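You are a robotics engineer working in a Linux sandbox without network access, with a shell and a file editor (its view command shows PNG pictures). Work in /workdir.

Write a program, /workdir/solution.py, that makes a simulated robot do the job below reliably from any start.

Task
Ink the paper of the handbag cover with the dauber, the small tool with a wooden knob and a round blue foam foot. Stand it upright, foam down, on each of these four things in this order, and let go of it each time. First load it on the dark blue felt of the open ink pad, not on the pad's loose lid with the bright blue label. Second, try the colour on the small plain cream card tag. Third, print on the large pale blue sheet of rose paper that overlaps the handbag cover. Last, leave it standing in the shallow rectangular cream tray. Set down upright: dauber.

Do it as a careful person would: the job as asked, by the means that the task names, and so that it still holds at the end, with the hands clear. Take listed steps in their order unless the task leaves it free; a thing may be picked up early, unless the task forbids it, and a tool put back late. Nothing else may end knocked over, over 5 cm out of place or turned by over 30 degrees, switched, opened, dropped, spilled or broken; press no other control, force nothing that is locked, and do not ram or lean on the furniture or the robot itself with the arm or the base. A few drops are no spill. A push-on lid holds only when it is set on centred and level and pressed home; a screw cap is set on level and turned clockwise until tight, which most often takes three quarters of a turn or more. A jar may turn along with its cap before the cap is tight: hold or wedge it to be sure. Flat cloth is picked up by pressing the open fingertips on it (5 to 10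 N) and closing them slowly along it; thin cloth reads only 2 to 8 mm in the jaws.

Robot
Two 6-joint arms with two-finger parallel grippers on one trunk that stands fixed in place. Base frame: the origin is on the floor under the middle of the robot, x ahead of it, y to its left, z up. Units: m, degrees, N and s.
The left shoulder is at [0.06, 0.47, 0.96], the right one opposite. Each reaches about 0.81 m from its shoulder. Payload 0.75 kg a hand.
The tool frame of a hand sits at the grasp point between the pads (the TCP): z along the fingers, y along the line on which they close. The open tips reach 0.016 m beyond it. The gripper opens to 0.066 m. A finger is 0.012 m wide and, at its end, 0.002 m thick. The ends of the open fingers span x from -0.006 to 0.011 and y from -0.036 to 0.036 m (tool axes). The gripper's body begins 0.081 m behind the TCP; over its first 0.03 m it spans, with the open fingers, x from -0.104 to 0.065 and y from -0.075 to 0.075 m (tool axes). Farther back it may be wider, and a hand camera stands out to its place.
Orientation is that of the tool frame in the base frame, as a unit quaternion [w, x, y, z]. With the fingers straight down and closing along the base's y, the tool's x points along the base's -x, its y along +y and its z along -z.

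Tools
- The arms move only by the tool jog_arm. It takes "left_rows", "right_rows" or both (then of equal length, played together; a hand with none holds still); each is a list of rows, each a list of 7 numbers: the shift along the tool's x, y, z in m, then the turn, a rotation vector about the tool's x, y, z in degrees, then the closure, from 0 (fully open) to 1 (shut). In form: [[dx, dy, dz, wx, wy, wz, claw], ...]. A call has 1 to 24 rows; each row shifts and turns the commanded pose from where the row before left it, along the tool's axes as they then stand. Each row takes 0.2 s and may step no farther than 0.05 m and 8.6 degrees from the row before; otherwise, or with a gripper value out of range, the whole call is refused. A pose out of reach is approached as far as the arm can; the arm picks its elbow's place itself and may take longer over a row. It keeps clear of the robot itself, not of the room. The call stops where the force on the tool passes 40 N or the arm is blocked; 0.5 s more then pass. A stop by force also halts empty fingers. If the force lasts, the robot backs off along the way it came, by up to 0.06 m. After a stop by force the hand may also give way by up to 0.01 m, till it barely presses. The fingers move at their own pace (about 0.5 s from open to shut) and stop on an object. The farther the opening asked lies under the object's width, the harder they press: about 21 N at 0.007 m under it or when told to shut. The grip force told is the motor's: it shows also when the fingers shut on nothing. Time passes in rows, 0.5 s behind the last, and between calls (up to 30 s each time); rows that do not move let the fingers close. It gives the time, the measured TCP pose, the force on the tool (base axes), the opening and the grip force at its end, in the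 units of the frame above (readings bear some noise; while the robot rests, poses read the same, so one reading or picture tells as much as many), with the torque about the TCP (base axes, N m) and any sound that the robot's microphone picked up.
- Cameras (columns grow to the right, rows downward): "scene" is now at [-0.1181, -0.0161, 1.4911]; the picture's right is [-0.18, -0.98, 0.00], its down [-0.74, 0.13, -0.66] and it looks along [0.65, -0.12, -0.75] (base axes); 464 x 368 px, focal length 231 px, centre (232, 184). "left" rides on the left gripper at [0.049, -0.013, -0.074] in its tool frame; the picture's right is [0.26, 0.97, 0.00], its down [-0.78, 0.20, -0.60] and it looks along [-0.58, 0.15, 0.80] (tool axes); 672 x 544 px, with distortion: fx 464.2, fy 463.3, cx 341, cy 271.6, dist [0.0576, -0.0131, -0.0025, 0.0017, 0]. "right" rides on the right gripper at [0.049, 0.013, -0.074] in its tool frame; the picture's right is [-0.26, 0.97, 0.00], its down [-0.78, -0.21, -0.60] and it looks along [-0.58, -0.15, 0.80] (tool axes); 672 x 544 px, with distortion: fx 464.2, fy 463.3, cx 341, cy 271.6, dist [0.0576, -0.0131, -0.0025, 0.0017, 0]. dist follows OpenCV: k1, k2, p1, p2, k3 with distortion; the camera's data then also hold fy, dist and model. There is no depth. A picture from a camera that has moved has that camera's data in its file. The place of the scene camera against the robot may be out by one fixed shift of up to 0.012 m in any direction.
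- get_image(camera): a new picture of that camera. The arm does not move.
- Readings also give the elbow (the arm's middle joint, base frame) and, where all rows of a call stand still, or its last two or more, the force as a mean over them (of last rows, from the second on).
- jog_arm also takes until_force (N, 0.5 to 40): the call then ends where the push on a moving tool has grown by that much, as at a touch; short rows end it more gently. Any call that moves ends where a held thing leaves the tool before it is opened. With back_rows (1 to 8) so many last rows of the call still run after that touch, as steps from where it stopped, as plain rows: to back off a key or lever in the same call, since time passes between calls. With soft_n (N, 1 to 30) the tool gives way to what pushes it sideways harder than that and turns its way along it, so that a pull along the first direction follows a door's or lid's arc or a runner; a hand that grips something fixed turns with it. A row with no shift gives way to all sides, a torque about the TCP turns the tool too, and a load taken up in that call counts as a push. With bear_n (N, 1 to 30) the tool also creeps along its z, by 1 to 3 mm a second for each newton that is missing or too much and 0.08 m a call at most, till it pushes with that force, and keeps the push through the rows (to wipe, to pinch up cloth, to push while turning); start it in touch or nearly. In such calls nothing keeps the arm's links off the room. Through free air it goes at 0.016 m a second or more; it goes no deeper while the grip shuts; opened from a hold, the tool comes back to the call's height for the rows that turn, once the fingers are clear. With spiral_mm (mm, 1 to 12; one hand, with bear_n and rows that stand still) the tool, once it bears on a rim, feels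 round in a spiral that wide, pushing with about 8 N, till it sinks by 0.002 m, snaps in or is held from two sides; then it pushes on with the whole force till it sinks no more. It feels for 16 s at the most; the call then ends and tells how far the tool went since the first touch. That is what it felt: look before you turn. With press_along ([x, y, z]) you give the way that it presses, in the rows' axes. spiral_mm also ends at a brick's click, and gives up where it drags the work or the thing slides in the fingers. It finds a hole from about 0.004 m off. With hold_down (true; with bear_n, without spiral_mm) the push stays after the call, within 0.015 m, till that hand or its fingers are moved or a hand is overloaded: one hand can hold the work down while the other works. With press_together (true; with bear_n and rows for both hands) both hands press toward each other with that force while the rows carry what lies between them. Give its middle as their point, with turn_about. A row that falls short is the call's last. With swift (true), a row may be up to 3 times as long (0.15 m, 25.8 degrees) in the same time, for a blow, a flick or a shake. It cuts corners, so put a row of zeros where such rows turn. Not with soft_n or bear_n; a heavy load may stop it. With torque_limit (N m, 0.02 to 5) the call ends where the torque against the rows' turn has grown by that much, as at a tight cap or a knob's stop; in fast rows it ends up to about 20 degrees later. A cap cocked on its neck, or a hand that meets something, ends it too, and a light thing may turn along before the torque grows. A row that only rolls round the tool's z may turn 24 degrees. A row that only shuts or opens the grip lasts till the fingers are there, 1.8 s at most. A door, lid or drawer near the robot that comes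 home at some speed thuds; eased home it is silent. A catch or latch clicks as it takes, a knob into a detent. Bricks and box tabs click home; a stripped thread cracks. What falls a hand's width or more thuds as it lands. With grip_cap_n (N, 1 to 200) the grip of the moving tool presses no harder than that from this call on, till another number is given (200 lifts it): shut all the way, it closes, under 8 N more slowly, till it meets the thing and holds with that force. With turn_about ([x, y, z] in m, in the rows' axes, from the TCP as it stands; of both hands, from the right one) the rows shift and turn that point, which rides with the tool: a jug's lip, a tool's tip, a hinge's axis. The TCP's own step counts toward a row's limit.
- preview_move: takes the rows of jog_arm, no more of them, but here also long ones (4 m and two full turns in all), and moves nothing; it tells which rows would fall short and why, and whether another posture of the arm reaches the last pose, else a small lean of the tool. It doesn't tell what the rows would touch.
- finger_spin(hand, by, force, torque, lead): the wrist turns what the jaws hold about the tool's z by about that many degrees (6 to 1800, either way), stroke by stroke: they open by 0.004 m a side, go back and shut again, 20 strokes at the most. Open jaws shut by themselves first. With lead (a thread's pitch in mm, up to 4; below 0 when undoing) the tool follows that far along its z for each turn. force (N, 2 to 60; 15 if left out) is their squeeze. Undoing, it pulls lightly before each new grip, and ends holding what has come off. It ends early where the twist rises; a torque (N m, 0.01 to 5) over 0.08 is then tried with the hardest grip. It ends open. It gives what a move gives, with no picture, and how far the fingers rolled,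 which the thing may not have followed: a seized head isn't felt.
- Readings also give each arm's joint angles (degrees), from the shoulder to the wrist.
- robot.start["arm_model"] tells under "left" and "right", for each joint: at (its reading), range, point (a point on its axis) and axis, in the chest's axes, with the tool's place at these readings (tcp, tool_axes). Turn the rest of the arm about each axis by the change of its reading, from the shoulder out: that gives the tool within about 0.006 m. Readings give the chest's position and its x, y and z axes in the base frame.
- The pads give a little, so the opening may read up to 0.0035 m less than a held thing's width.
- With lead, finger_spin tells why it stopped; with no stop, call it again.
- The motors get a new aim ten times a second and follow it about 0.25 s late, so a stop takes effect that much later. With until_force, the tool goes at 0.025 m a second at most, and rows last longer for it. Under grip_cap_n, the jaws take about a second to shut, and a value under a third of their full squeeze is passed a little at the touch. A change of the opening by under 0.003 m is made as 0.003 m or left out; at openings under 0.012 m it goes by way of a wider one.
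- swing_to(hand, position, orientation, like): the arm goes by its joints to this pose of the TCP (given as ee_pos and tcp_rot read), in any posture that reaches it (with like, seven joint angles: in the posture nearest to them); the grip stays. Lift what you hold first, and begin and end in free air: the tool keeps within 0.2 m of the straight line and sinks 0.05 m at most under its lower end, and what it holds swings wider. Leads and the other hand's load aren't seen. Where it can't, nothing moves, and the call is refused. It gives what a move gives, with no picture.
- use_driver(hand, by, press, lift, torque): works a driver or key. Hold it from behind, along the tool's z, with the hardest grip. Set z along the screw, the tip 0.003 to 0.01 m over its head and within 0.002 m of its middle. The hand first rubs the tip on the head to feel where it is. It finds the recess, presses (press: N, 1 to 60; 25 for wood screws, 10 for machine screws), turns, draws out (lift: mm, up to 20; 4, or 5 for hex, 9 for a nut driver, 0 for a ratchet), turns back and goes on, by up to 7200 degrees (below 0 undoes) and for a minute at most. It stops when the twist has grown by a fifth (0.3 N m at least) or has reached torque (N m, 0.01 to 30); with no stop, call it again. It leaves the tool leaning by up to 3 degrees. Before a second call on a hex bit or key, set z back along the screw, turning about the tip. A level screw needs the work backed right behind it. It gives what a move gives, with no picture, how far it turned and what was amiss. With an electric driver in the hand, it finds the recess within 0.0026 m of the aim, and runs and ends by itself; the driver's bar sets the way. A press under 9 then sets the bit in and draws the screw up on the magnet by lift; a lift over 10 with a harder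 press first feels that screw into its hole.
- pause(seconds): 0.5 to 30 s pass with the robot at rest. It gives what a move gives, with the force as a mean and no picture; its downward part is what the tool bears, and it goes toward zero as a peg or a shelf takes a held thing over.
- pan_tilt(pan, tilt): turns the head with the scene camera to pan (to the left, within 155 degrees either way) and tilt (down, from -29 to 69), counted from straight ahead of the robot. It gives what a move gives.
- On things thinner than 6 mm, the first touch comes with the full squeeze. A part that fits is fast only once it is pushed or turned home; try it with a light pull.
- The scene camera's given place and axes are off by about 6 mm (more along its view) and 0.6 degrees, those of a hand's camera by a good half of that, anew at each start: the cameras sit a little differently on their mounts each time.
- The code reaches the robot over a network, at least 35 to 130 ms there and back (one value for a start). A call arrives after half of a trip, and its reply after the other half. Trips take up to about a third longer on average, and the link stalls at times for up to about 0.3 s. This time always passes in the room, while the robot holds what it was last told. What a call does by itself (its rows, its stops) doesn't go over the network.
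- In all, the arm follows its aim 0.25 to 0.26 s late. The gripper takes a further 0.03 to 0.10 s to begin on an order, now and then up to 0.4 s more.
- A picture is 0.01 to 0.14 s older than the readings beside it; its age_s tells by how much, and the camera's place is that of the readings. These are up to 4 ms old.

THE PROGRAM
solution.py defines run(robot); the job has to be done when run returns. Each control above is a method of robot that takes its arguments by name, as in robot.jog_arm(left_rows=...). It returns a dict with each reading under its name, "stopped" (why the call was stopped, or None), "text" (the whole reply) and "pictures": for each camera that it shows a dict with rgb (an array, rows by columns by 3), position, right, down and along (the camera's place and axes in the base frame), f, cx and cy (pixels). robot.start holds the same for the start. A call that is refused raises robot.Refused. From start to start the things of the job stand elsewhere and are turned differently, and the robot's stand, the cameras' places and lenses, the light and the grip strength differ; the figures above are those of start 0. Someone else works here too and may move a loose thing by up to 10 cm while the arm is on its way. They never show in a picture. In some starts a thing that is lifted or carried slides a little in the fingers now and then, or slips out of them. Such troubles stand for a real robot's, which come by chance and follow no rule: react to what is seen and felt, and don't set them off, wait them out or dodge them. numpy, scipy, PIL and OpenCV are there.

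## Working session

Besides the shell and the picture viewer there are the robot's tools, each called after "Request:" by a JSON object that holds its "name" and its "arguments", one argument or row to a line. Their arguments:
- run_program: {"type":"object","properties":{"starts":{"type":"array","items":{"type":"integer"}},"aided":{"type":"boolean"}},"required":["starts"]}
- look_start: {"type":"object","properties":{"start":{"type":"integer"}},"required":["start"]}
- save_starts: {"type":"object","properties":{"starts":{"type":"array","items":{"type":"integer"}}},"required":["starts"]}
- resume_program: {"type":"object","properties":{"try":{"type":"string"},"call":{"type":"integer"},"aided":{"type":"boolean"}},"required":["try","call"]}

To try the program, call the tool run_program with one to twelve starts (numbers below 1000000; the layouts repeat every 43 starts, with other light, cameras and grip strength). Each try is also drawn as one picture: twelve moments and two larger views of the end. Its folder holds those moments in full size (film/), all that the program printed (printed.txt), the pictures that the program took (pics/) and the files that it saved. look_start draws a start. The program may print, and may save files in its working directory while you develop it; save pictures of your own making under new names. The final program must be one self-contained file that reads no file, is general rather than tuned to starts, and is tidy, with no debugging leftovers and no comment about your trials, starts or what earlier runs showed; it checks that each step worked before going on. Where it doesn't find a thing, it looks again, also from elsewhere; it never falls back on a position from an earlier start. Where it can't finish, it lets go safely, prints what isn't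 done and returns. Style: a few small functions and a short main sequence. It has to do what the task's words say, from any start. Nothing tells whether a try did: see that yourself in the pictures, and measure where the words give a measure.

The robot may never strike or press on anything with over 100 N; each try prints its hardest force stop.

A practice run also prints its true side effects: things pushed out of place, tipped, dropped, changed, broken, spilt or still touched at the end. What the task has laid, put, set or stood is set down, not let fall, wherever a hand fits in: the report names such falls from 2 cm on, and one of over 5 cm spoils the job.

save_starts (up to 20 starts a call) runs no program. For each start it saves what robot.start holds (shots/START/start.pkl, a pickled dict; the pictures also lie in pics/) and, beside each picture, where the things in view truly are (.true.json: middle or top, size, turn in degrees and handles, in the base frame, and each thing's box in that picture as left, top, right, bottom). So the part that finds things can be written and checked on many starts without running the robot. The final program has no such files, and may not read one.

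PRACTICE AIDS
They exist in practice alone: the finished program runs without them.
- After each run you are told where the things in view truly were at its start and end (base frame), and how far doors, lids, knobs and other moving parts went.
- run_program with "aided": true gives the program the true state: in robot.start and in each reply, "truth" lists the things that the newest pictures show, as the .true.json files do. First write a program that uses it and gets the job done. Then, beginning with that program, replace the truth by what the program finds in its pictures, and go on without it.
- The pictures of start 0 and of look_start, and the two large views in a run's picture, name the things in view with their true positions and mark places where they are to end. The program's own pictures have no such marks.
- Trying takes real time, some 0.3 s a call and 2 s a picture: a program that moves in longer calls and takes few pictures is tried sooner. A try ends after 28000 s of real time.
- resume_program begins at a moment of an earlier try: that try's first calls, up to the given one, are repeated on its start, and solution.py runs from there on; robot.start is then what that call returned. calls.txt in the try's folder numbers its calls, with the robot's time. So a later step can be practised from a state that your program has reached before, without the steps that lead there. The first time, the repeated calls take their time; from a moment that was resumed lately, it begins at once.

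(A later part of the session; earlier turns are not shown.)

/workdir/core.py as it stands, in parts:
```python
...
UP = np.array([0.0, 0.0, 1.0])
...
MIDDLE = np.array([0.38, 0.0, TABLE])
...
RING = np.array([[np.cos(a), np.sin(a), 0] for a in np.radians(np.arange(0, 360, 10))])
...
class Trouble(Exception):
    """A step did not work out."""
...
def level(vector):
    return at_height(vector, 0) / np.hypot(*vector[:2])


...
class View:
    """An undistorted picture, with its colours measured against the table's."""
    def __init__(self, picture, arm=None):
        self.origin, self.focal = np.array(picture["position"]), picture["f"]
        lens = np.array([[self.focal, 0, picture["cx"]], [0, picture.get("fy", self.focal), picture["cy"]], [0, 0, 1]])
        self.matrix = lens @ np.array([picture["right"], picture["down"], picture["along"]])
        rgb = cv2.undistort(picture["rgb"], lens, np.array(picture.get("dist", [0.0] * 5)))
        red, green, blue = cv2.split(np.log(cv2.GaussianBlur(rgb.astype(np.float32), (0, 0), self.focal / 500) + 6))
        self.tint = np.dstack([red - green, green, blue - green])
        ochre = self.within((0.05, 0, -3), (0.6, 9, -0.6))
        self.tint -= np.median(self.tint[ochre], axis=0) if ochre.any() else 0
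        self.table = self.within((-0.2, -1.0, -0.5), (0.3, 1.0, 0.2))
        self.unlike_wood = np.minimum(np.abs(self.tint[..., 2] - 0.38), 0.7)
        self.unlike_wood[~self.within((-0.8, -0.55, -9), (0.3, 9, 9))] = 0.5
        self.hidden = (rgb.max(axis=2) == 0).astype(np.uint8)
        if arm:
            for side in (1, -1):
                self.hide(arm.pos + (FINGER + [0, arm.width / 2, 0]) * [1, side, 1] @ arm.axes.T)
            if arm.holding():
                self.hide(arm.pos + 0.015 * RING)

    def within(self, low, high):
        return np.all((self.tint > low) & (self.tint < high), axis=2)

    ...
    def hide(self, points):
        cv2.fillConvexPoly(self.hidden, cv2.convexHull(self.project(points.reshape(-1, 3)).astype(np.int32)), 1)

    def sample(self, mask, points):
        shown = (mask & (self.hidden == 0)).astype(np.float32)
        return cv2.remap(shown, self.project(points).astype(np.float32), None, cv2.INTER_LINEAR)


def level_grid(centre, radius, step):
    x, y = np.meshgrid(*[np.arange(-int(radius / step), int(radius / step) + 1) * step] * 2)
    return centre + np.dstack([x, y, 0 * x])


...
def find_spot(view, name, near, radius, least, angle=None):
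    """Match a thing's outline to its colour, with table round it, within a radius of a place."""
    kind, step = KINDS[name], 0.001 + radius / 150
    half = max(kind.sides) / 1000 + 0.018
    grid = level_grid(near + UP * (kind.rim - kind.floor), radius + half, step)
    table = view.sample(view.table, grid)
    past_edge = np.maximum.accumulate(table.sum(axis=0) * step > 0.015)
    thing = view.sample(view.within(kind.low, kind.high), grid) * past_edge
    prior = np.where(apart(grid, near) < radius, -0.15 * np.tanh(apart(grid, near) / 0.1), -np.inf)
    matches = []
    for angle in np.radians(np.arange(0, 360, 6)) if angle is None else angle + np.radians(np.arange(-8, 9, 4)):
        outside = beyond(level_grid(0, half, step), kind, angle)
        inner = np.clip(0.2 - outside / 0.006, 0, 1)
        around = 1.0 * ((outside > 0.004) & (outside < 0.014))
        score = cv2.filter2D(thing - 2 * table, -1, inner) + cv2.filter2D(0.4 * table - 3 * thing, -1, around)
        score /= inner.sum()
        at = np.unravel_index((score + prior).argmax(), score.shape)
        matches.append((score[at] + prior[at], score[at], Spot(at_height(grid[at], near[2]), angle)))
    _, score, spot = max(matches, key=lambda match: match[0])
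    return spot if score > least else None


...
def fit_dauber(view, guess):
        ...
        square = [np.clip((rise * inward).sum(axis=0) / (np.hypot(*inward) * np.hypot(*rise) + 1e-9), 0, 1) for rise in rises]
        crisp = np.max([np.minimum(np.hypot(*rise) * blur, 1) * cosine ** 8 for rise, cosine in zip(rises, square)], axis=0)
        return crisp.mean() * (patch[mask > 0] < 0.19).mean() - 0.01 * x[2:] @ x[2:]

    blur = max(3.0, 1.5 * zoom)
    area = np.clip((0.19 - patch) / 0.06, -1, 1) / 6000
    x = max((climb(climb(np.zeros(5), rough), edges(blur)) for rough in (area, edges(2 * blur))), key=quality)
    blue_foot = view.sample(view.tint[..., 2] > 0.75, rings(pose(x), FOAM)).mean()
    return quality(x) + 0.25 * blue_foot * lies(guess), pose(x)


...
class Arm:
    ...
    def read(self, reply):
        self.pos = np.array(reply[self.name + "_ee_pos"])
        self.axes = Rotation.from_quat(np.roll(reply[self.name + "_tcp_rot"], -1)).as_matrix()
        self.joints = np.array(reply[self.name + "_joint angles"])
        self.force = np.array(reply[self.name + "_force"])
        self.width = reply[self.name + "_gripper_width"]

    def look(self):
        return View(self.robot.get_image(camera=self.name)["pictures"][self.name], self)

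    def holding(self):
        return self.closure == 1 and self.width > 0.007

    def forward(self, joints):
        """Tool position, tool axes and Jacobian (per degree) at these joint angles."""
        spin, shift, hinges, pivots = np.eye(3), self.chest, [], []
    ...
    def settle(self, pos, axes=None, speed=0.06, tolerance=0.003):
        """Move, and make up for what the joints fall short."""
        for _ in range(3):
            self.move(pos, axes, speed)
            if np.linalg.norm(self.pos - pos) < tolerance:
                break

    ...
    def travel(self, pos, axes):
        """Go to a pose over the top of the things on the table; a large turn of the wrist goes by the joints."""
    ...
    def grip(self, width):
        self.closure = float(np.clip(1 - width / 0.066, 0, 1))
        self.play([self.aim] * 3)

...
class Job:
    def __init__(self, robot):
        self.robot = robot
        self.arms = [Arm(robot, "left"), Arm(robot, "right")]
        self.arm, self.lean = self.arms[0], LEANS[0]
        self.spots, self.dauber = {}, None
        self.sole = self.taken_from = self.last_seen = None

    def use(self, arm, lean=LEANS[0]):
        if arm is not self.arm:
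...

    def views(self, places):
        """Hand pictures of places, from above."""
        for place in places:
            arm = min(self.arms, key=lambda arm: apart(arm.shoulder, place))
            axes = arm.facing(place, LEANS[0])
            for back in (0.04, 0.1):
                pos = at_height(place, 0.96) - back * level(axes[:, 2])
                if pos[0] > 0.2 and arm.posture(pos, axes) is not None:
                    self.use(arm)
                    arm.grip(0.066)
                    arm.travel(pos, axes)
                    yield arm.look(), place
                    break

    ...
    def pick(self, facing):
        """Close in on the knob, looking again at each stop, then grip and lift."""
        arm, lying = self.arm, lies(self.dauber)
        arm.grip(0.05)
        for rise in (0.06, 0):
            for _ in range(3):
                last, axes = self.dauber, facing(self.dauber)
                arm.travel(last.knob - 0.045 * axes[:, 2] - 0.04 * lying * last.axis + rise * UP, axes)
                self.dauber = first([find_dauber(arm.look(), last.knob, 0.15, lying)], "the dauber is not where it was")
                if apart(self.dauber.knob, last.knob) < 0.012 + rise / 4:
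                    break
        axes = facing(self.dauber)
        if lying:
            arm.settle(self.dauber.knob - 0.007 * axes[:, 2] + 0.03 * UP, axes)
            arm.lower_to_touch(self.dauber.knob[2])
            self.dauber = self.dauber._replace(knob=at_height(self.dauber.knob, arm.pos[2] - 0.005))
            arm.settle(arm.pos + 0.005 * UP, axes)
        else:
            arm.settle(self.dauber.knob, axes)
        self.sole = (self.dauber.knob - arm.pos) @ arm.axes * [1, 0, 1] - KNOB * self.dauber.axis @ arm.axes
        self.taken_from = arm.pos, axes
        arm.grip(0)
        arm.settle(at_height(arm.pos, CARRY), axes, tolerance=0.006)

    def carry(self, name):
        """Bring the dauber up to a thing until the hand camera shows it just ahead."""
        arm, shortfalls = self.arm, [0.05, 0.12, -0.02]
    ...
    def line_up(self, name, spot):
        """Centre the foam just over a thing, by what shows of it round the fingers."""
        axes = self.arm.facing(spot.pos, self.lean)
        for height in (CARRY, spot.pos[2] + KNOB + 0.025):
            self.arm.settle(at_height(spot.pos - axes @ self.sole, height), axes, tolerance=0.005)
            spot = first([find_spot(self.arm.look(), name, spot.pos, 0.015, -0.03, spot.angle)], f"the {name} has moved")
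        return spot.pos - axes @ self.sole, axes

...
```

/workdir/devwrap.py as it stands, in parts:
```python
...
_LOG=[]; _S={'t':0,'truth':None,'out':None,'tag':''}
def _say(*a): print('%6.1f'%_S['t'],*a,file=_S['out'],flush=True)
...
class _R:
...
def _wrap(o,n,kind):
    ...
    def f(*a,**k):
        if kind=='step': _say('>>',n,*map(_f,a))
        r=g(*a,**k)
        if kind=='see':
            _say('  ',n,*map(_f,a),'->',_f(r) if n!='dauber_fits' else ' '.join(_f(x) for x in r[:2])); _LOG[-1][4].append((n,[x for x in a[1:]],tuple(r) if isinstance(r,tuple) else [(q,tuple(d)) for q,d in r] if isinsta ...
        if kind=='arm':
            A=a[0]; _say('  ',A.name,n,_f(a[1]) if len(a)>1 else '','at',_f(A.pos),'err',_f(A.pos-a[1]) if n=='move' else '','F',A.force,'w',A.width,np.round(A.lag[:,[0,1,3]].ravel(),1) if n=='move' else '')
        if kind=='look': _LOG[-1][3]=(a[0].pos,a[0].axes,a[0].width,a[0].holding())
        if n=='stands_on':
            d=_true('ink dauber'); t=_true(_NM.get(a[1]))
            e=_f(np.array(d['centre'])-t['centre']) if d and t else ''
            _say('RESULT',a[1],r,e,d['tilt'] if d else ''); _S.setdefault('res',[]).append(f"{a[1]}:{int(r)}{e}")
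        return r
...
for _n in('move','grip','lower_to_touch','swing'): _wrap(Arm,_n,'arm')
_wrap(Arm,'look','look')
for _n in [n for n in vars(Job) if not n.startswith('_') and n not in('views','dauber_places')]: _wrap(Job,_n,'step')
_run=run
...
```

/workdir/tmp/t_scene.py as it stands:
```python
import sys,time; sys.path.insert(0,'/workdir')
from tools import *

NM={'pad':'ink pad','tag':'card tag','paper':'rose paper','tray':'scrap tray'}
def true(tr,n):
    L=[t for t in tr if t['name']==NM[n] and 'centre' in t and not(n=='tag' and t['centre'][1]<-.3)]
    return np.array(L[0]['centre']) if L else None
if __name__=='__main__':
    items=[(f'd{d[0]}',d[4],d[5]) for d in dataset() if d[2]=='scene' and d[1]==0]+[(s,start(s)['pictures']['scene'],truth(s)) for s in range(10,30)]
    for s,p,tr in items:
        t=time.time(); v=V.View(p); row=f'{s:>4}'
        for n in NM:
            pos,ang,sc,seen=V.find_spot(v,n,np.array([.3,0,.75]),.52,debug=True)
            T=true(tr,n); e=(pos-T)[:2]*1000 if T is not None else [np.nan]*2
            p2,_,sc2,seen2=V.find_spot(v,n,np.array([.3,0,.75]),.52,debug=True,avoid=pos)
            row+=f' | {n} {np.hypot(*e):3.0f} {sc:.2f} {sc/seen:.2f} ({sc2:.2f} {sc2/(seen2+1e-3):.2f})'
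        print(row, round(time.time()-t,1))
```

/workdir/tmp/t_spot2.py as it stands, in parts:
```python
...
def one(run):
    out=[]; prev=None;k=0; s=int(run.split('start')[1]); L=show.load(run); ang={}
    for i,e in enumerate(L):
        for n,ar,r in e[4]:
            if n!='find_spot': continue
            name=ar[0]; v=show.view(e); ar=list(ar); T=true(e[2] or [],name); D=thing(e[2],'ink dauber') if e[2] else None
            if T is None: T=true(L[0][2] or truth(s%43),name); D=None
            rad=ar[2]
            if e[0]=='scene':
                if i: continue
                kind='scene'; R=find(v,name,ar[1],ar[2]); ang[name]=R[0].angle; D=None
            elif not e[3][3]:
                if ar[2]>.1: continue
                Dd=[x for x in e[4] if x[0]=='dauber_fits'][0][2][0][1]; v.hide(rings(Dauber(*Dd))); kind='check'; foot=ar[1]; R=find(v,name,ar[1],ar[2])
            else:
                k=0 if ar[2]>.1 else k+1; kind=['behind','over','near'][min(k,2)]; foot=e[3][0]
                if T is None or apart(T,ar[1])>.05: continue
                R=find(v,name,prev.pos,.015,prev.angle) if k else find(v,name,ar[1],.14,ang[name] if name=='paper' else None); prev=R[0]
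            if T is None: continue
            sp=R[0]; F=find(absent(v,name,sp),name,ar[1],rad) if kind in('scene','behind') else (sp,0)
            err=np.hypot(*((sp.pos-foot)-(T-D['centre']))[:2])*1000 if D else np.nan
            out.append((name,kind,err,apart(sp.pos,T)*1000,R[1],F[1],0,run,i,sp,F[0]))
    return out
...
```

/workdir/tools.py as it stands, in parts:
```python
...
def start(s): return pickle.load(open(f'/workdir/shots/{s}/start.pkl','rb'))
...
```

```bash
cd /workdir; for s in 52 53 57 58; do echo "=== $s"; awk '/DROPPED/{f=1} f' runs/014_start$s/out.txt | grep -v ">> use\|find_spot\|>> scene\|>> locate\|grip 0.066\|try_step\|move (360" | cut -c1-125 | sed 's/ w 0.0[0-9]* \[.*//' | head -$([ $s = 58 ] && echo 8 || echo 46); done
```

```text
=== 52
  71.6 DROPPED
  76.0    left move (414 -51 849) at (413 -52 852) err (-1 -1 4) F [ 16.  -18.3  -5.7]
  76.0 >> recover 
  77.2    left grip 0.050 at (414 -52 852) err  F [ 14.4 -15.9  -6.3] w 0.0503 
  78.4    left move (414 -52 920) at (415 -53 923) err (1 -1 3) F [ 1.  -0.1 -8.7]
  82.2 PIC 11 scene true dauber ('(430 -83 771)', 111)
  88.9    right move (405 -91 960) at (404 -93 959) err (-0 -2 -1) F [-11.8 -10.6  -2.7]
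  88.9 PIC 12 right true dauber ('(430 -83 771)', 111)
  88.9    dauber_fits  (413 -52 803) 0.200 False -> [0.378 [(449 -84 789) (42 -52 998)]] [0.370 [(399 7 811) (45 -68 997)]]
  88.9    dauber_fits  (413 -52 763) 0.200 True -> [0.768 [(452 -83 769) (927 -367 -71)]] [0.343 [(394 24 768) (-517 849 -107
  88.9 >> pick_up_fallen 
  93.0 PIC 13 scene true dauber ('(430 -83 771)', 111)
  93.0    find_room  -> (416 64 750)
  93.0 >> pick  <function Job.pick_up_fallen.<locals>.<lambda> at 0x7f076cde7d80>
  94.3    right grip 0.050 at (363 -524 1002) err  F [-4.1  2.5  0.5] w 0.0498 
  97.3    right swing (394 -60 960) at (393 -62 952) err  F [-10.4 -21.3  -4.7] w 0.0498 
  98.7    right move (394 -60 871) at (391 -59 869) err (-3 0 -2) F [1.6 5.5 5.3]
  98.7 PIC 14 right true dauber ('(430 -83 771)', 111)
  98.7    dauber_fits  (452 -83 769) 0.150 True -> [0.594 [(443 -82 758) (922 -385 8)]] [0.103 [(370 3 771) (971 -218 -95)]]
  98.7 >> recover 
 100.5    right grip 0.050 at (391 -59 868) err  F [0.6 2.1 5.4] w 0.0498 
 101.8    right move (391 -59 920) at (391 -59 917) err (-0 1 -3) F [-1.4 -2.6 -7.5]
 103.2    right move (391 -59 970) at (391 -59 972) err (0 -0 2) F [ 2.1  2.4 -6.3]
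 106.1    right swing (360 -520 960) at (360 -519 953) err  F [12.  -7.1 -0.5] w 0.0498 
 107.1 PIC 15 scene true dauber ('(430 -83 771)', 111)
 114.1    right move (385 -99 960) at (384 -98 963) err (-1 0 3) F [-11.4  -9.2  -2.7]
 114.1 PIC 16 right true dauber ('(430 -83 771)', 111)
 114.1    dauber_fits  (391 -59 803) 0.200 False -> [0.215 [(381 1 815) (-15 -24 1000)]] [0.124 [(432 -82 795) (-75 -58 996)]
 114.1    dauber_fits  (391 -59 763) 0.200 True -> [0.209 [(364 34 763) (-584 811 20)]] [0.033 [(447 -78 762) (-919 393 -7)]]
 118.1 PIC 17 scene true dauber ('(430 -83 771)', 111)
 118.1    dauber_fits  (380 0 803) 0.460 False -> [0.324 [(231 172 805) (-36 17 999)]] [0.318 [(624 -295 802) (154 -23 988)]]
 124.4    left move (249 208 960) at (249 209 961) err (-0 1 1) F [-9.2  6.8  0. ]
 124.4 PIC 18 left true dauber ('(430 -83 771)', 111)
 124.4    dauber_fits  (231 172 803) 0.200 False -> [0.239 [(244 284 796) (-157 -130 979)]] [-0.024 [(191 89 804) (135 -49 99
 124.4    dauber_fits  (231 172 763) 0.200 True -> [0.195 [(256 285 756) (976 -193 -95)]] [0.022 [(175 84 764) (-345 -938 -44
 131.3    right move (593 -320 960) at (591 -321 957) err (-2 -1 -3) F [-17.5  -4.2  -0.9]
 131.3 PIC 19 right true dauber ('(430 -83 771)', 111)
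 131.3    dauber_fits  (624 -295 803) 0.200 False -> [0.361 [(596 -286 798) (-53 43 998)]] [0.312 [(514 -414 803) (-106 65 99
 131.3    dauber_fits  (624 -295 763) 0.200 True -> [0.216 [(661 -269 758) (31 991 -125)]] [0.199 [(662 -313 755) (-110 -993 
 139.5    left move (253 181 960) at (252 184 960) err (-1 2 -0) F [-7.7  7.5  0.3]
 139.5 PIC 20 left true dauber ('(430 -83 771)', 111)
 139.5    dauber_fits  (236 145 803) 0.200 False -> [0.239 [(248 259 800) (-161 -153 975)]] [0.013 [(196 80 805) (29 -98 995)
 139.5    dauber_fits  (236 145 763) 0.200 True -> [0.107 [(249 262 768) (-906 419 -51)]] [0.010 [(191 147 762) (-750 648 -13
 139.5    dauber_fits  (380 0 763) 0.460 True -> [0.353 [(479 -418 772) (-993 -28 -117)]] [0.322 [(598 -291 770) (-986 -19 -1
 147.6    right move (454 -450 960) at (455 -448 961) err (1 2 1) F [-11.6   1.   -0.4]
 147.6 PIC 21 right true dauber ('(430 -83 771)', 111)
=== 53
  35.2 DROPPED
  39.7    right move (594 -192 850) at (596 -196 852) err (2 -4 1) F [18.7  9.1 -5.9]
  39.7 >> recover 
  40.9    right grip 0.050 at (596 -196 852) err  F [19.3  9.4 -4.5] w 0.0501 
  42.1    right move (596 -196 920) at (594 -197 918) err (-2 -0 -2) F [-1.2  0.5 -9. ]
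  44.9 PIC 5 scene true dauber ('(612 -165 764)', 94)
  51.8    right move (569 -226 960) at (567 -226 963) err (-2 -1 3) F [-17.3  -6.2  -2.4]
  51.8 PIC 6 right true dauber ('(612 -165 764)', 94)
  51.8    dauber_fits  (596 -196 803) 0.200 False -> [0.308 [(540 -144 805) (7 -164 986)]] [0.216 [(384 -233 795) (186 142 97
  51.8    dauber_fits  (596 -196 763) 0.200 True -> [0.854 [(625 -150 759) (412 906 -96)]] [0.149 [(534 -138 772) (-780 -625 
  51.8 >> pick_up_fallen 
  55.7 PIC 7 scene true dauber ('(612 -165 764)', 94)
  55.7    find_room  -> (400 56 750)
  55.7 >> pick  <function Job.pick_up_fallen.<locals>.<lambda> at 0x7f41a2e2f6a0>
  57.1    right grip 0.050 at (359 -523 1001) err  F [ 8.6 -5.9 -1. ] w 0.0501 
  60.0    right move (599 -207 920) at (598 -209 920) err (-1 -2 0) F [-20.3  -7.5  -1.1]
  61.1    right move (599 -207 861) at (594 -209 850) err (-5 -2 -11) F [4.1 1.  5.3]
  61.1 PIC 8 right true dauber ('(612 -165 764)', 94)
  61.1    dauber_fits  (625 -150 759) 0.150 True -> [0.886 [(617 -145 755) (402 906 -131)]] [0.093 [(600 -169 758) (-415 -907
  62.8    right move (592 -201 800) at (594 -201 801) err (2 0 1) F [3.6 1.6 5.2]
  62.8 PIC 9 right true dauber ('(612 -165 764)', 94)
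  62.8    dauber_fits  (617 -145 755) 0.150 True -> [0.616 [(613 -133 741) (406 906 115)]] [0.105 [(656 -188 753) (966 212 -1
  65.1    right move (612 -137 777) at (617 -134 786) err (6 3 9) F [-24.1 -10.7   3.7]
  65.8    right move (612 -137 777) at (610 -136 775) err (-1 0 -2) F [5.1 1.1 4.4]
  66.8    right move (610 -136 765) at (610 -136 764) err (-0 0 -1) F [-24.5 -10.2   4.5]
  69.8    right lower_to_touch 0.741 at (612 -136 762) err  F [-16.7  -8.6   9.6] w 0.0497 
  70.6    right move (612 -136 767) at (612 -136 762) err (0 0 -5) F [22.3 10.2 -5.6]
  71.3    right move (612 -136 767) at (610 -136 762) err (-2 -0 -5) F [26.7 11.3 -7.8]
  72.1    right move (612 -136 767) at (611 -135 767) err (-0 1 0) F [15.3  7.5 -8.4]
  73.5 >> recover 
  74.9    right grip 0.050 at (613 -134 771) err  F [ 0.5 -0.4 -6.8] w 0.0499 
  76.9    right move (575 -157 920) at (575 -159 919) err (-0 -1 -1) F [21.3 10.6 -2.6]
  79.7 PIC 10 scene true dauber ('(605 -174 764)', 94)
  86.5    right move (588 -166 960) at (588 -167 963) err (-0 -1 3) F [-18.7  -7.9  -3.5]
  86.5 PIC 11 right true dauber ('(605 -174 764)', 94)
  86.5    dauber_fits  (613 -135 803) 0.200 False -> [0.375 [(564 -90 802) (83 -37 996)]] [0.366 [(617 -162 792) (22 56 998)]
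  86.5    dauber_fits  (613 -135 763) 0.200 True -> [1.131 [(621 -159 755) (250 965 -83)]] [0.197 [(557 -75 761) (-667 743 -5
  86.5 >> pick_up_fallen 
  89.9 PIC 12 scene true dauber ('(605 -174 764)', 94)
  89.9    find_room  -> (388 60 750)
  89.9 >> pick  <function Job.pick_up_fallen.<locals>.<lambda> at 0x7f41a2e2f6a0>
  91.4    right grip 0.050 at (360 -522 1000) err  F [12.1 -5.2  1.1] w 0.0499 
  94.0    right move (605 -219 920) at (604 -220 918) err (-2 -1 -2) F [-23.   -5.4  -2.6]
  95.2    right move (605 -219 857) at (599 -220 848) err (-6 -1 -10) F [4.  1.1 5.4]
  95.2 PIC 13 right true dauber ('(605 -174 764)', 94)
  95.2    dauber_fits  (621 -159 755) 0.150 True -> [0.884 [(606 -154 754) (232 959 -163)]] [0.210 [(587 -148 755) (-505 860 
=== 57
  73.0 DROPPED
  77.3    left move (410 38 843) at (408 38 841) err (-1 -0 -3) F [ 12.3 -13.1  -6.4]
  77.3 >> recover 
  78.5    left grip 0.050 at (408 38 841) err  F [ 12.5 -13.   -6.9] w 0.0499 
  79.9    left move (408 38 920) at (410 36 928) err (2 -2 8) F [-0.5 -0.3 -8.9]
  83.1 PIC 11 scene true dauber ('(388 -8 770)', 110)
  90.0    left move (400 77 960) at (400 77 958) err (-0 0 -2) F [-11.7  10.7  -1.1]
  90.0 PIC 12 left true dauber ('(388 -8 770)', 110)
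  90.0    dauber_fits  (408 38 803) 0.200 False -> [0.347 [(395 168 810) (51 -59 997)]] [0.317 [(380 -18 781) (137 140 981)]]
  90.0    dauber_fits  (408 38 763) 0.200 True -> [0.554 [(378 -23 768) (-329 -939 -100)]] [0.108 [(387 178 768) (-633 767 -1
  93.8 PIC 13 scene true dauber ('(388 -8 770)', 110)
  93.8    dauber_fits  (380 0 803) 0.460 False -> [0.407 [(234 -359 806) (-50 18 999)]] [0.372 [(708 -245 798) (-75 19 997)]]
  99.6    right move (243 -398 960) at (244 -398 966) err (2 0 6) F [10.9 -3.3 -0.2]
  99.6 PIC 14 right true dauber ('(388 -8 770)', 110)
  99.6    dauber_fits  (234 -359 803) 0.200 False -> [0.191 [(260 -329 801) (7 57 998)]] [0.145 [(259 -419 799) (1 -110 994)]
  99.6    dauber_fits  (234 -359 763) 0.200 True -> [0.236 [(252 -322 768) (-164 -977 -135)]] [0.176 [(262 -410 763) (-171 98
 105.1    right swing (677 -271 960) at (674 -273 950) err  F [-23.2  -6.5  -2.3] w 0.0659 
 105.8    right move (677 -271 960) at (675 -272 950) err (-2 -1 -9) F [4.8 0.2 1.3]
 105.8 PIC 15 right true dauber ('(388 -8 770)', 110)
 105.8    dauber_fits  (708 -245 803) 0.200 False -> [0.371 [(685 -236 805) (-32 -5 999)]] [0.302 [(682 -218 799) (-38 20 999
 105.8    dauber_fits  (708 -245 763) 0.200 True -> [0.231 [(757 -223 753) (239 959 -153)]] [0.227 [(827 -334 767) (469 -876 
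 114.8    left move (573 90 960) at (575 92 959) err (2 2 -1) F [-20.6  12.8  -3.7]
 114.8 PIC 16 left true dauber ('(388 -8 770)', 110)
 114.8    dauber_fits  (623 4 803) 0.200 False -> [0.267 [(545 182 804) (130 -36 991)]] [0.083 [(677 83 791) (-198 61 978)]]
 114.8    dauber_fits  (623 4 763) 0.200 True -> [0.041 [(695 82 759) (850 522 -73)]] [0.032 [(684 72 760) (-588 -807 -48)]]
 114.8    dauber_fits  (380 0 763) 0.460 True -> [0.401 [(618 0 768) (-957 -167 -236)]] [0.375 [(615 0 770) (-947 -157 -280)]
 119.2    left move (568 87 960) at (567 89 953) err (-1 2 -7) F [ 24.8 -15.2   0.7]
 119.2 PIC 17 left true dauber ('(388 -8 770)', 110)
 119.2    dauber_fits  (618 0 803) 0.200 False -> [0.284 [(540 177 801) (124 -64 990)]] [0.155 [(668 80 794) (-197 -12 980)]]
 119.2    dauber_fits  (618 0 763) 0.200 True -> [0.068 [(602 9 762) (-977 -191 -92)]] [0.028 [(622 12 768) (-977 -208 -49)]]
 122.0    left move (565 87 960) at (565 88 960) err (-1 1 -0) F [ 21.8 -12.8  -0.3]
 122.0 PIC 18 left true dauber ('(388 -8 770)', 110)
 122.0    dauber_fits  (615 0 803) 0.200 False -> [0.231 [(538 179 798) (199 -37 979)]] [0.110 [(666 80 797) (-241 48 969)]]
 122.0    dauber_fits  (615 0 763) 0.200 True -> [0.075 [(671 69 764) (-765 -641 -54)]] [0.059 [(600 9 766) (-961 -265 -79)]]
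 129.9    right move (390 -72 960) at (387 -76 957) err (-3 -4 -3) F [-10.6 -10.4  -2.2]
 129.9 PIC 19 right true dauber ('(388 -8 770)', 110)
 129.9    dauber_fits  (397 -32 803) 0.200 False -> [0.294 [(380 -24 786) (101 -36 994)]] [0.070 [(380 30 805) (62 15 998)]]
 129.9    dauber_fits  (397 -32 763) 0.200 True -> [0.810 [(378 -28 763) (-283 -953 -108)]] [0.130 [(392 6 760) (225 968 -113
 129.9 >> pick_up_fallen 
 134.0 PIC 20 scene true dauber ('(388 -8 770)', 110)
 134.0    find_room  -> (344 -76 750)
 134.0 >> pick  <function Job.pick_up_fallen.<locals>.<lambda> at 0x7f947ba62c00>
 135.9    right grip 0.050 at (365 -524 1006) err  F [-8.3  6.5 -4.5] w 0.0499 
 139.1    right move (383 -11 920) at (378 -12 917) err (-5 -0 -3) F [-10.  -14.3  -1.1]
 140.3    right move (383 -11 866) at (384 -15 860) err (1 -4 -6) F [3.2 3.8 6.5]
 140.3 PIC 21 right true dauber ('(388 -8 770)', 110)
=== 58
  74.6 DROPPED
  78.9    left move (418 45 848) at (418 46 846) err (1 2 -3) F [-13.4  11.4   3.1]
  78.9 >> recover 
  80.1    left grip 0.050 at (418 46 846) err  F [-10.9   8.6   2.8] w 0.05 
  81.4    left move (418 46 920) at (419 46 920) err (1 1 -0) F [ -0.5   0.3 -10. ]
  84.6 PIC 11 scene true dauber ('(135 400 14)', 94)
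  92.2    left move (409 85 960) at (408 86 958) err (-1 1 -2) F [-12.5  10.9  -2.5]
  92.2 PIC 12 left true dauber ('(135 400 14)', 94)
```

```bash
cd /workdir; cp core.py tmp/core_v6.py; python - <<'E'
s=open('core.py').read()
def rep(a,b,n=1):
    global s
    assert s.count(a)==n,(s.count(a),a)
    s=s.replace(a,b)
rep('''                self.hide(arm.pos + 0.015 * RING)
''','''                self.hide(arm.pos + 0.015 * RING)
        grid = level_grid(MIDDLE, 0.45, 0.004)
        self.table_edge = grid[0, self.sample(self.table, grid).sum(axis=0) > 4, 0].min(initial=np.inf)
''')
rep('''    past_edge = np.maximum.accumulate(table.sum(axis=0) * step > 0.015)
    thing = view.sample(view.within(kind.low, kind.high), grid) * past_edge
''','''    thing = view.sample(view.within(kind.low, kind.high), grid) * (grid[..., 0] > view.table_edge)
''')
rep('''    def look(self):
        return View(self.robot.get_image(camera=self.name)["pictures"][self.name], self)

''','')
rep('''        self.sole = self.taken_from = self.last_seen = None
''','''        self.sole = self.taken_from = self.last_seen = None
        self.table_edge = np.inf
''')
rep('''    def views(self, places):
''','''    def look(self):
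        """A hand picture; it may show too little of the table to tell its near edge, so that is remembered."""
        view = View(self.robot.get_image(camera=self.arm.name)["pictures"][self.arm.name], self.arm)
        view.table_edge = self.table_edge = min(self.table_edge, view.table_edge)
        return view

    def views(self, places):
''')
s=s.replace('self.arm.look()','self.look()').replace('arm.look()','self.look()')
rep('''            spot = find_spot(self.look(), name, last.pos, 0.14, 0.28, last.angle if name == "paper" else None)
''','''            view = self.look()
            spot = (find_spot(view, name, last.pos, 0.14, 0.28, last.angle if name == "paper" else None)
                    or find_spot(view, name, last.pos, 0.03, 0.15, last.angle))
''')
open('core.py','w').write(s)
d=open('devwrap.py').read()
d=d.replace("_wrap(Arm,'look','look')","_wrap(Job,'look','look')").replace("_LOG[-1][3]=(a[0].pos,a[0].axes,a[0].width,a[0].holding())","A=a[0].arm; _LOG[-1][3]=(A.pos,A.axes,A.width,A.holding())").replace("not in('views','dauber_places')","not in('views','dauber_places','look','use','scene')")
open('devwrap.py','w').write(d)
t=open('tmp/t_spot2.py').read()
t=t.replace("ang={}\n    for i,e in enumerate(L):\n","ang={}; edge=np.inf\n    for i,e in enumerate(L[:60]):\n        V=show.view(e)\n        if e[0]!='scene': V.table_edge=edge=min(edge,V.table_edge)\n").replace("v=show.view(e); ar=list(ar)","v=V; ar=list(ar)")
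t=t.replace("if n!='find_spot': continue","if n!='find_spot' or ar[2]==.03 or (run=='014_start59' and i>24): continue")
t=t.replace("  ims=[]\n","  for r in sorted([r for r in R if r[1]=='behind'],key=lambda r:r[4])[:12]: print(r[0],r[7],r[8],'err %.0f score %.2f'%(r[2],r[4]))\n  ims=[]\n")
open('tmp/t_spot2.py','w').write(t)
E
time python tmp/t_spot2.py '010_*,011_*,013_start5[146],014_*'
```

```text
pad  |s 0/ 0 10/20  0.83 f0.36|b 5/11  7/15  0.43 f0.16|o 3/ 7  5/10  0.10|n 3/ 7  5/10  0.11|c 2/ 4  5/14  0.72
tag  |s 0/ 0 11/22  0.80 f0.59|b 4/ 6  5/11  0.46 f0.61|o 5/11  6/20  0.09|n 4/ 7  5/11  0.10|c 2/ 3  5/11  0.75
paper|s 0/ 0 13/27  0.76 f0.62|b 8/14  7/17  0.39 f0.05|o 6/ 9  5/11  0.22|n 6/ 9  5/11  0.28|c 3/ 7  5/10  0.59
tray |s 0/ 0  9/22  0.78 f0.46|b 12/28 11/26  0.09 f0.16|o 4/ 6  6/12  0.18|n 3/ 7  6/12  0.24|c 4/10  6/14  0.75
tray 014_start55 37 err 5 score 0.09
tray 014_start55 57 err 8 score 0.10
tray 014_start55 38 err 8 score 0.14
tray 014_start55 46 err 26 score 0.14
tray 014_start55 49 err 28 score 0.15
tray 014_start55 58 err 8 score 0.15
tray 014_start55 48 err 17 score 0.23
tray 014_start55 45 err 17 score 0.23
tray 014_start55 55 err 18 score 0.25
tray 014_start55 35 err 18 score 0.26
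paper 013_start56 21 err 8 score 0.39
paper 011_start29 18 err nan score 0.39
real	3m11.489s
user	5m42.241s
sys	0m2.225s
```

View /workdir/tmp/a.png

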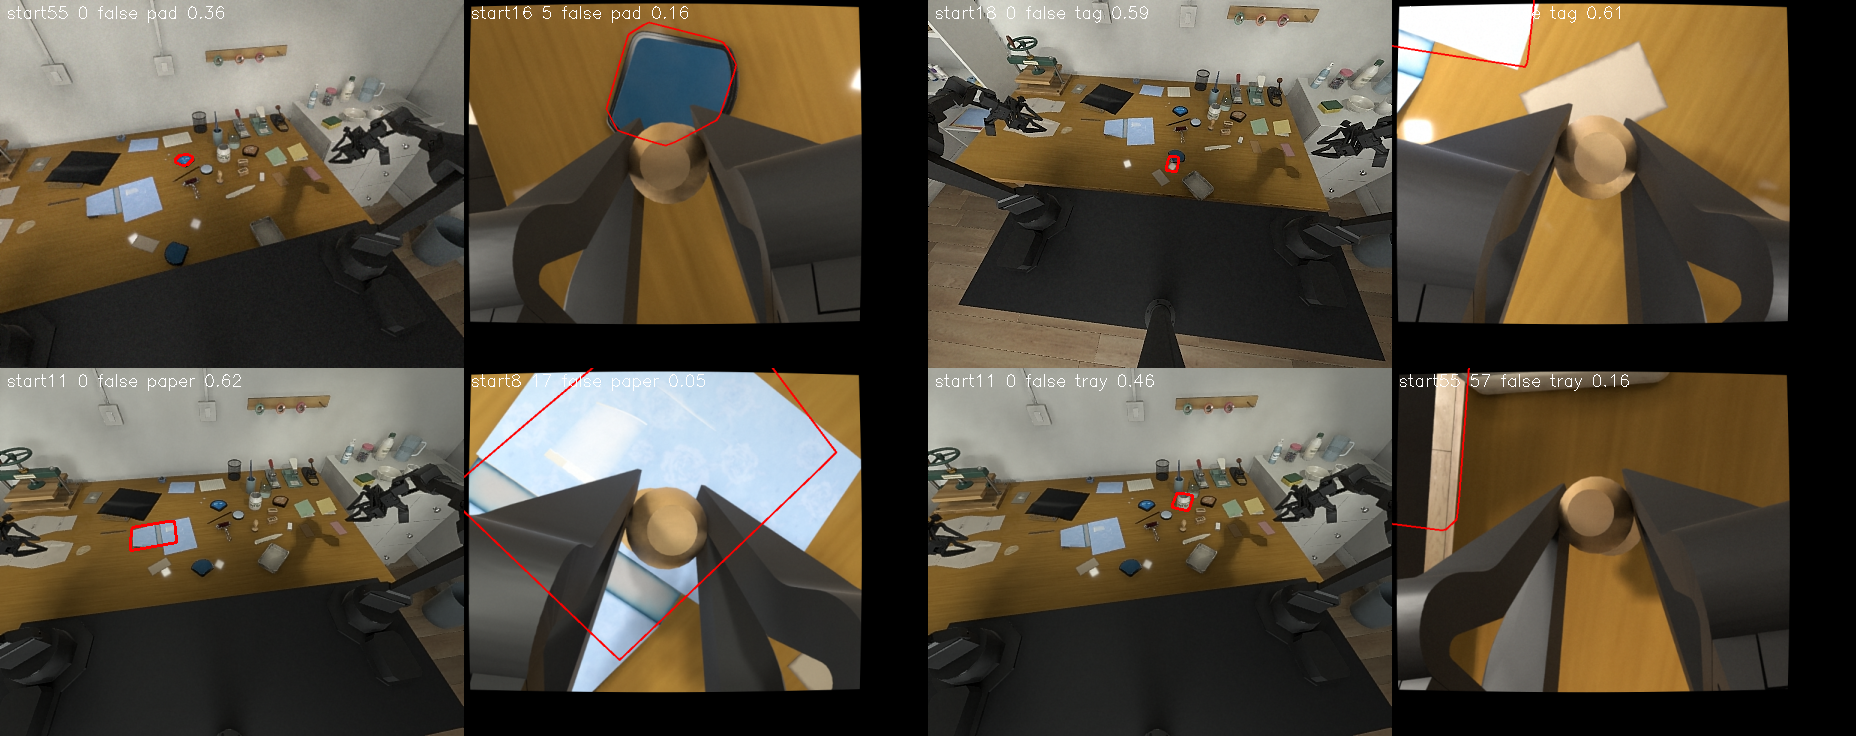

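```bash
cd /workdir; awk '/DROPPED/{f=1} /RESULT paper/{f=0} f' runs/014_start55/out.txt | grep "PIC\|>> pick_up\|swing" | cut -c1-100 | head -20; python show.py 014_start53:9,11,13,14 014_start52:12,14,16 014_start57:12; cp tmp/a.png tmp/b.png
```

```text
 111.0 PIC 17 scene true dauber ('(336 157 765)', 95)
 117.5 PIC 18 left true dauber ('(336 157 765)', 95)
 117.5 >> pick_up_fallen 
 120.2 PIC 19 scene true dauber ('(336 157 765)', 95)
 124.1    left swing (330 164 960) at (329 167 955) err  F [-12.5  17.2  -3.9] w 0.0498 
 125.4 PIC 20 left true dauber ('(336 157 765)', 95)
 126.9 PIC 21 left true dauber ('(336 157 765)', 95)
 142.3    left swing (400 76 960) at (398 75 939) err  F [12.9 -9.8 -6.3] w 0.0234 
 162.4    left swing (393 115 960) at (391 118 954) err  F [-13.1   9.9  -1.4] w 0.066 
 163.1 PIC 22 left true dauber ('(421 86 783)', 0)
 166.2 PIC 23 left true dauber ('(421 86 783)', 0)
 167.7 PIC 24 left true dauber ('(421 86 783)', 0)
 175.3 PIC 25 left true dauber ('(550 254 842)', 1)
 176.8 PIC 26 left true dauber ('(564 213 832)', 1)
 178.1 PIC 27 left true dauber ('(566 205 816)', 1)
 192.5 PIC 28 left true dauber ('(561 204 784)', 0)
```

View /workdir/tmp/b.png

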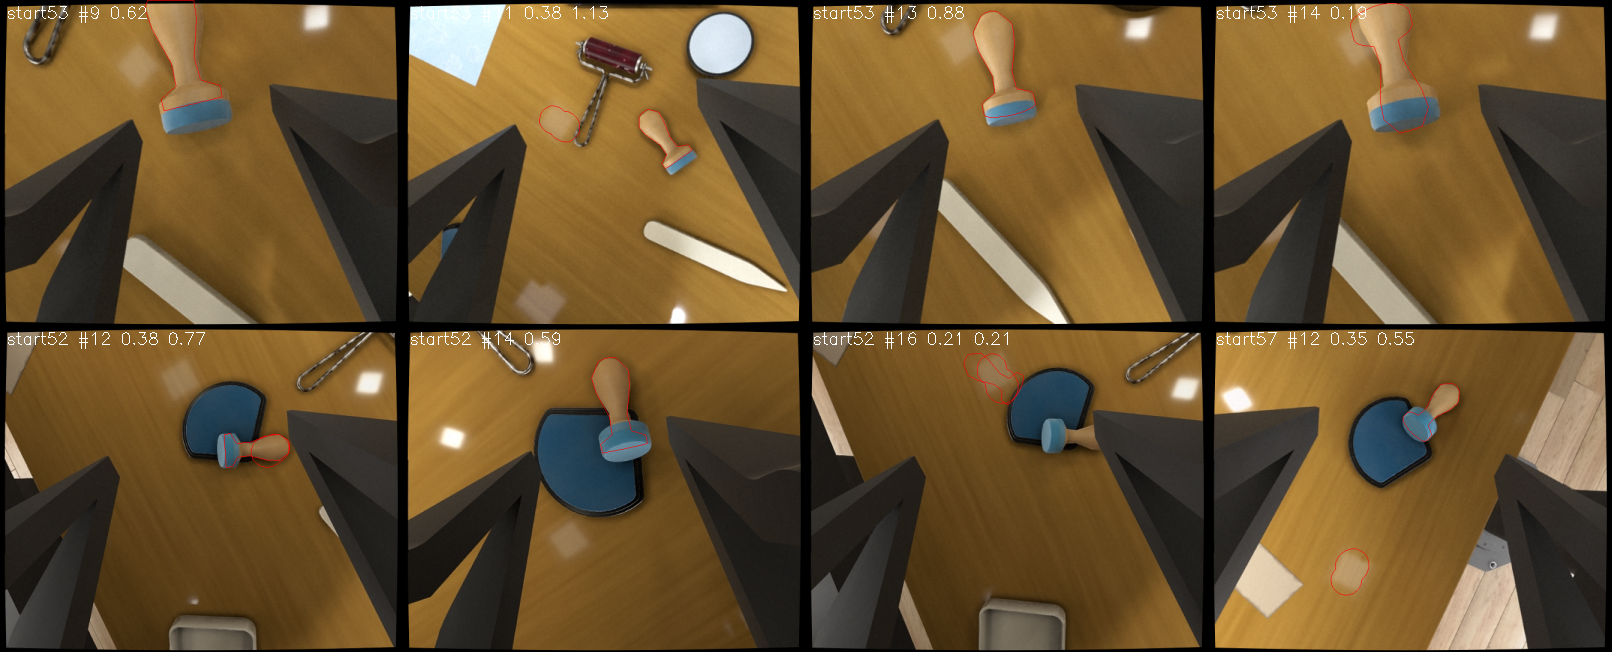

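```bash
cd /workdir; python - <<'E'
s=open('core.py').read()
def rep(a,b,n=1):
    global s
    assert s.count(a)==n,(s.count(a),a)
    s=s.replace(a,b)
rep("0.25 * blue_foot","0.35 * blue_foot")
rep('''                arm.travel(last.knob - 0.045 * axes[:, 2] - 0.04 * lying * last.axis + rise * UP, axes)
''','''                toward_foot = 0.02 * lying * (level(axes[:, 2]) - last.axis)
                arm.travel(last.knob - 0.045 * axes[:, 2] + toward_foot + rise * UP, axes)
''')
rep('''        arm.grip(0)
        arm.settle(at_height''','''        arm.grip(0)
        if arm.width > 0.0255:
            arm.grip(0.05)
            raise Trouble("there is more than the knob in the fingers")
        arm.settle(at_height''')
open('core.py','w').write(s)
E
grep -h "grip 0 at" runs/01[0-4]*/out.txt | sed 's/.* w //' | sort -n | uniq -c | tail -12
cat > devslip.py <<'E'

# ======== development: lose the dauber in the middle of a carrying move ========
_get=_R.__getattr__
def _get2(s,n):
    f=_get(s,n)
    if n!='jog_arm': return f
    def g(**k):
        rng=_S.setdefault('rng',np.random.default_rng(int(abs(sum(s.start['right_ee_pos'])+sum(s.start['left_force']))*1e4)))
        key=list(k)[0]; rows=[list(r) for r in k[key]]
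        if len(rows)>=6 and all(r[6]==1 for r in rows) and _S.get('n',0)<4 and rng.random()<.4:
            i=rng.integers(1,len(rows)-3); _S['n']=_S.get('n',0)+1
            rows[i][6]=rows[i+1][6]=.45
            o=f(**{key:rows}); s.r.pause(seconds=1)
            d=[t for t in s.r.get_image(camera='scene').get('truth',[]) if t['name']=='ink dauber' and 'centre' in t]
            _say('DROPPED',d and (d[0]['centre'],d[0]['tilt'])); print('slip',d and (d[0]['centre'],d[0]['tilt']))
            return o
        return f(**k)
    return g
_R.__getattr__=_get2
_run2=run
def run(robot):
    for k in('rng','n'): _S.pop(k,None)
    _run2(robot)
E
cat core.py devwrap.py devslip.py > solution.py; python -c "import solution"
```

```text
      1 0.0222 
      2 0.0223 
      6 0.0224 
      1 0.0226 
      6 0.0227 
      1 0.0228 
      4 0.0229 
      6 0.023 
      1 0.0232 
      2 0.0234 
      1 0.0237 
      1 0.0263 
```

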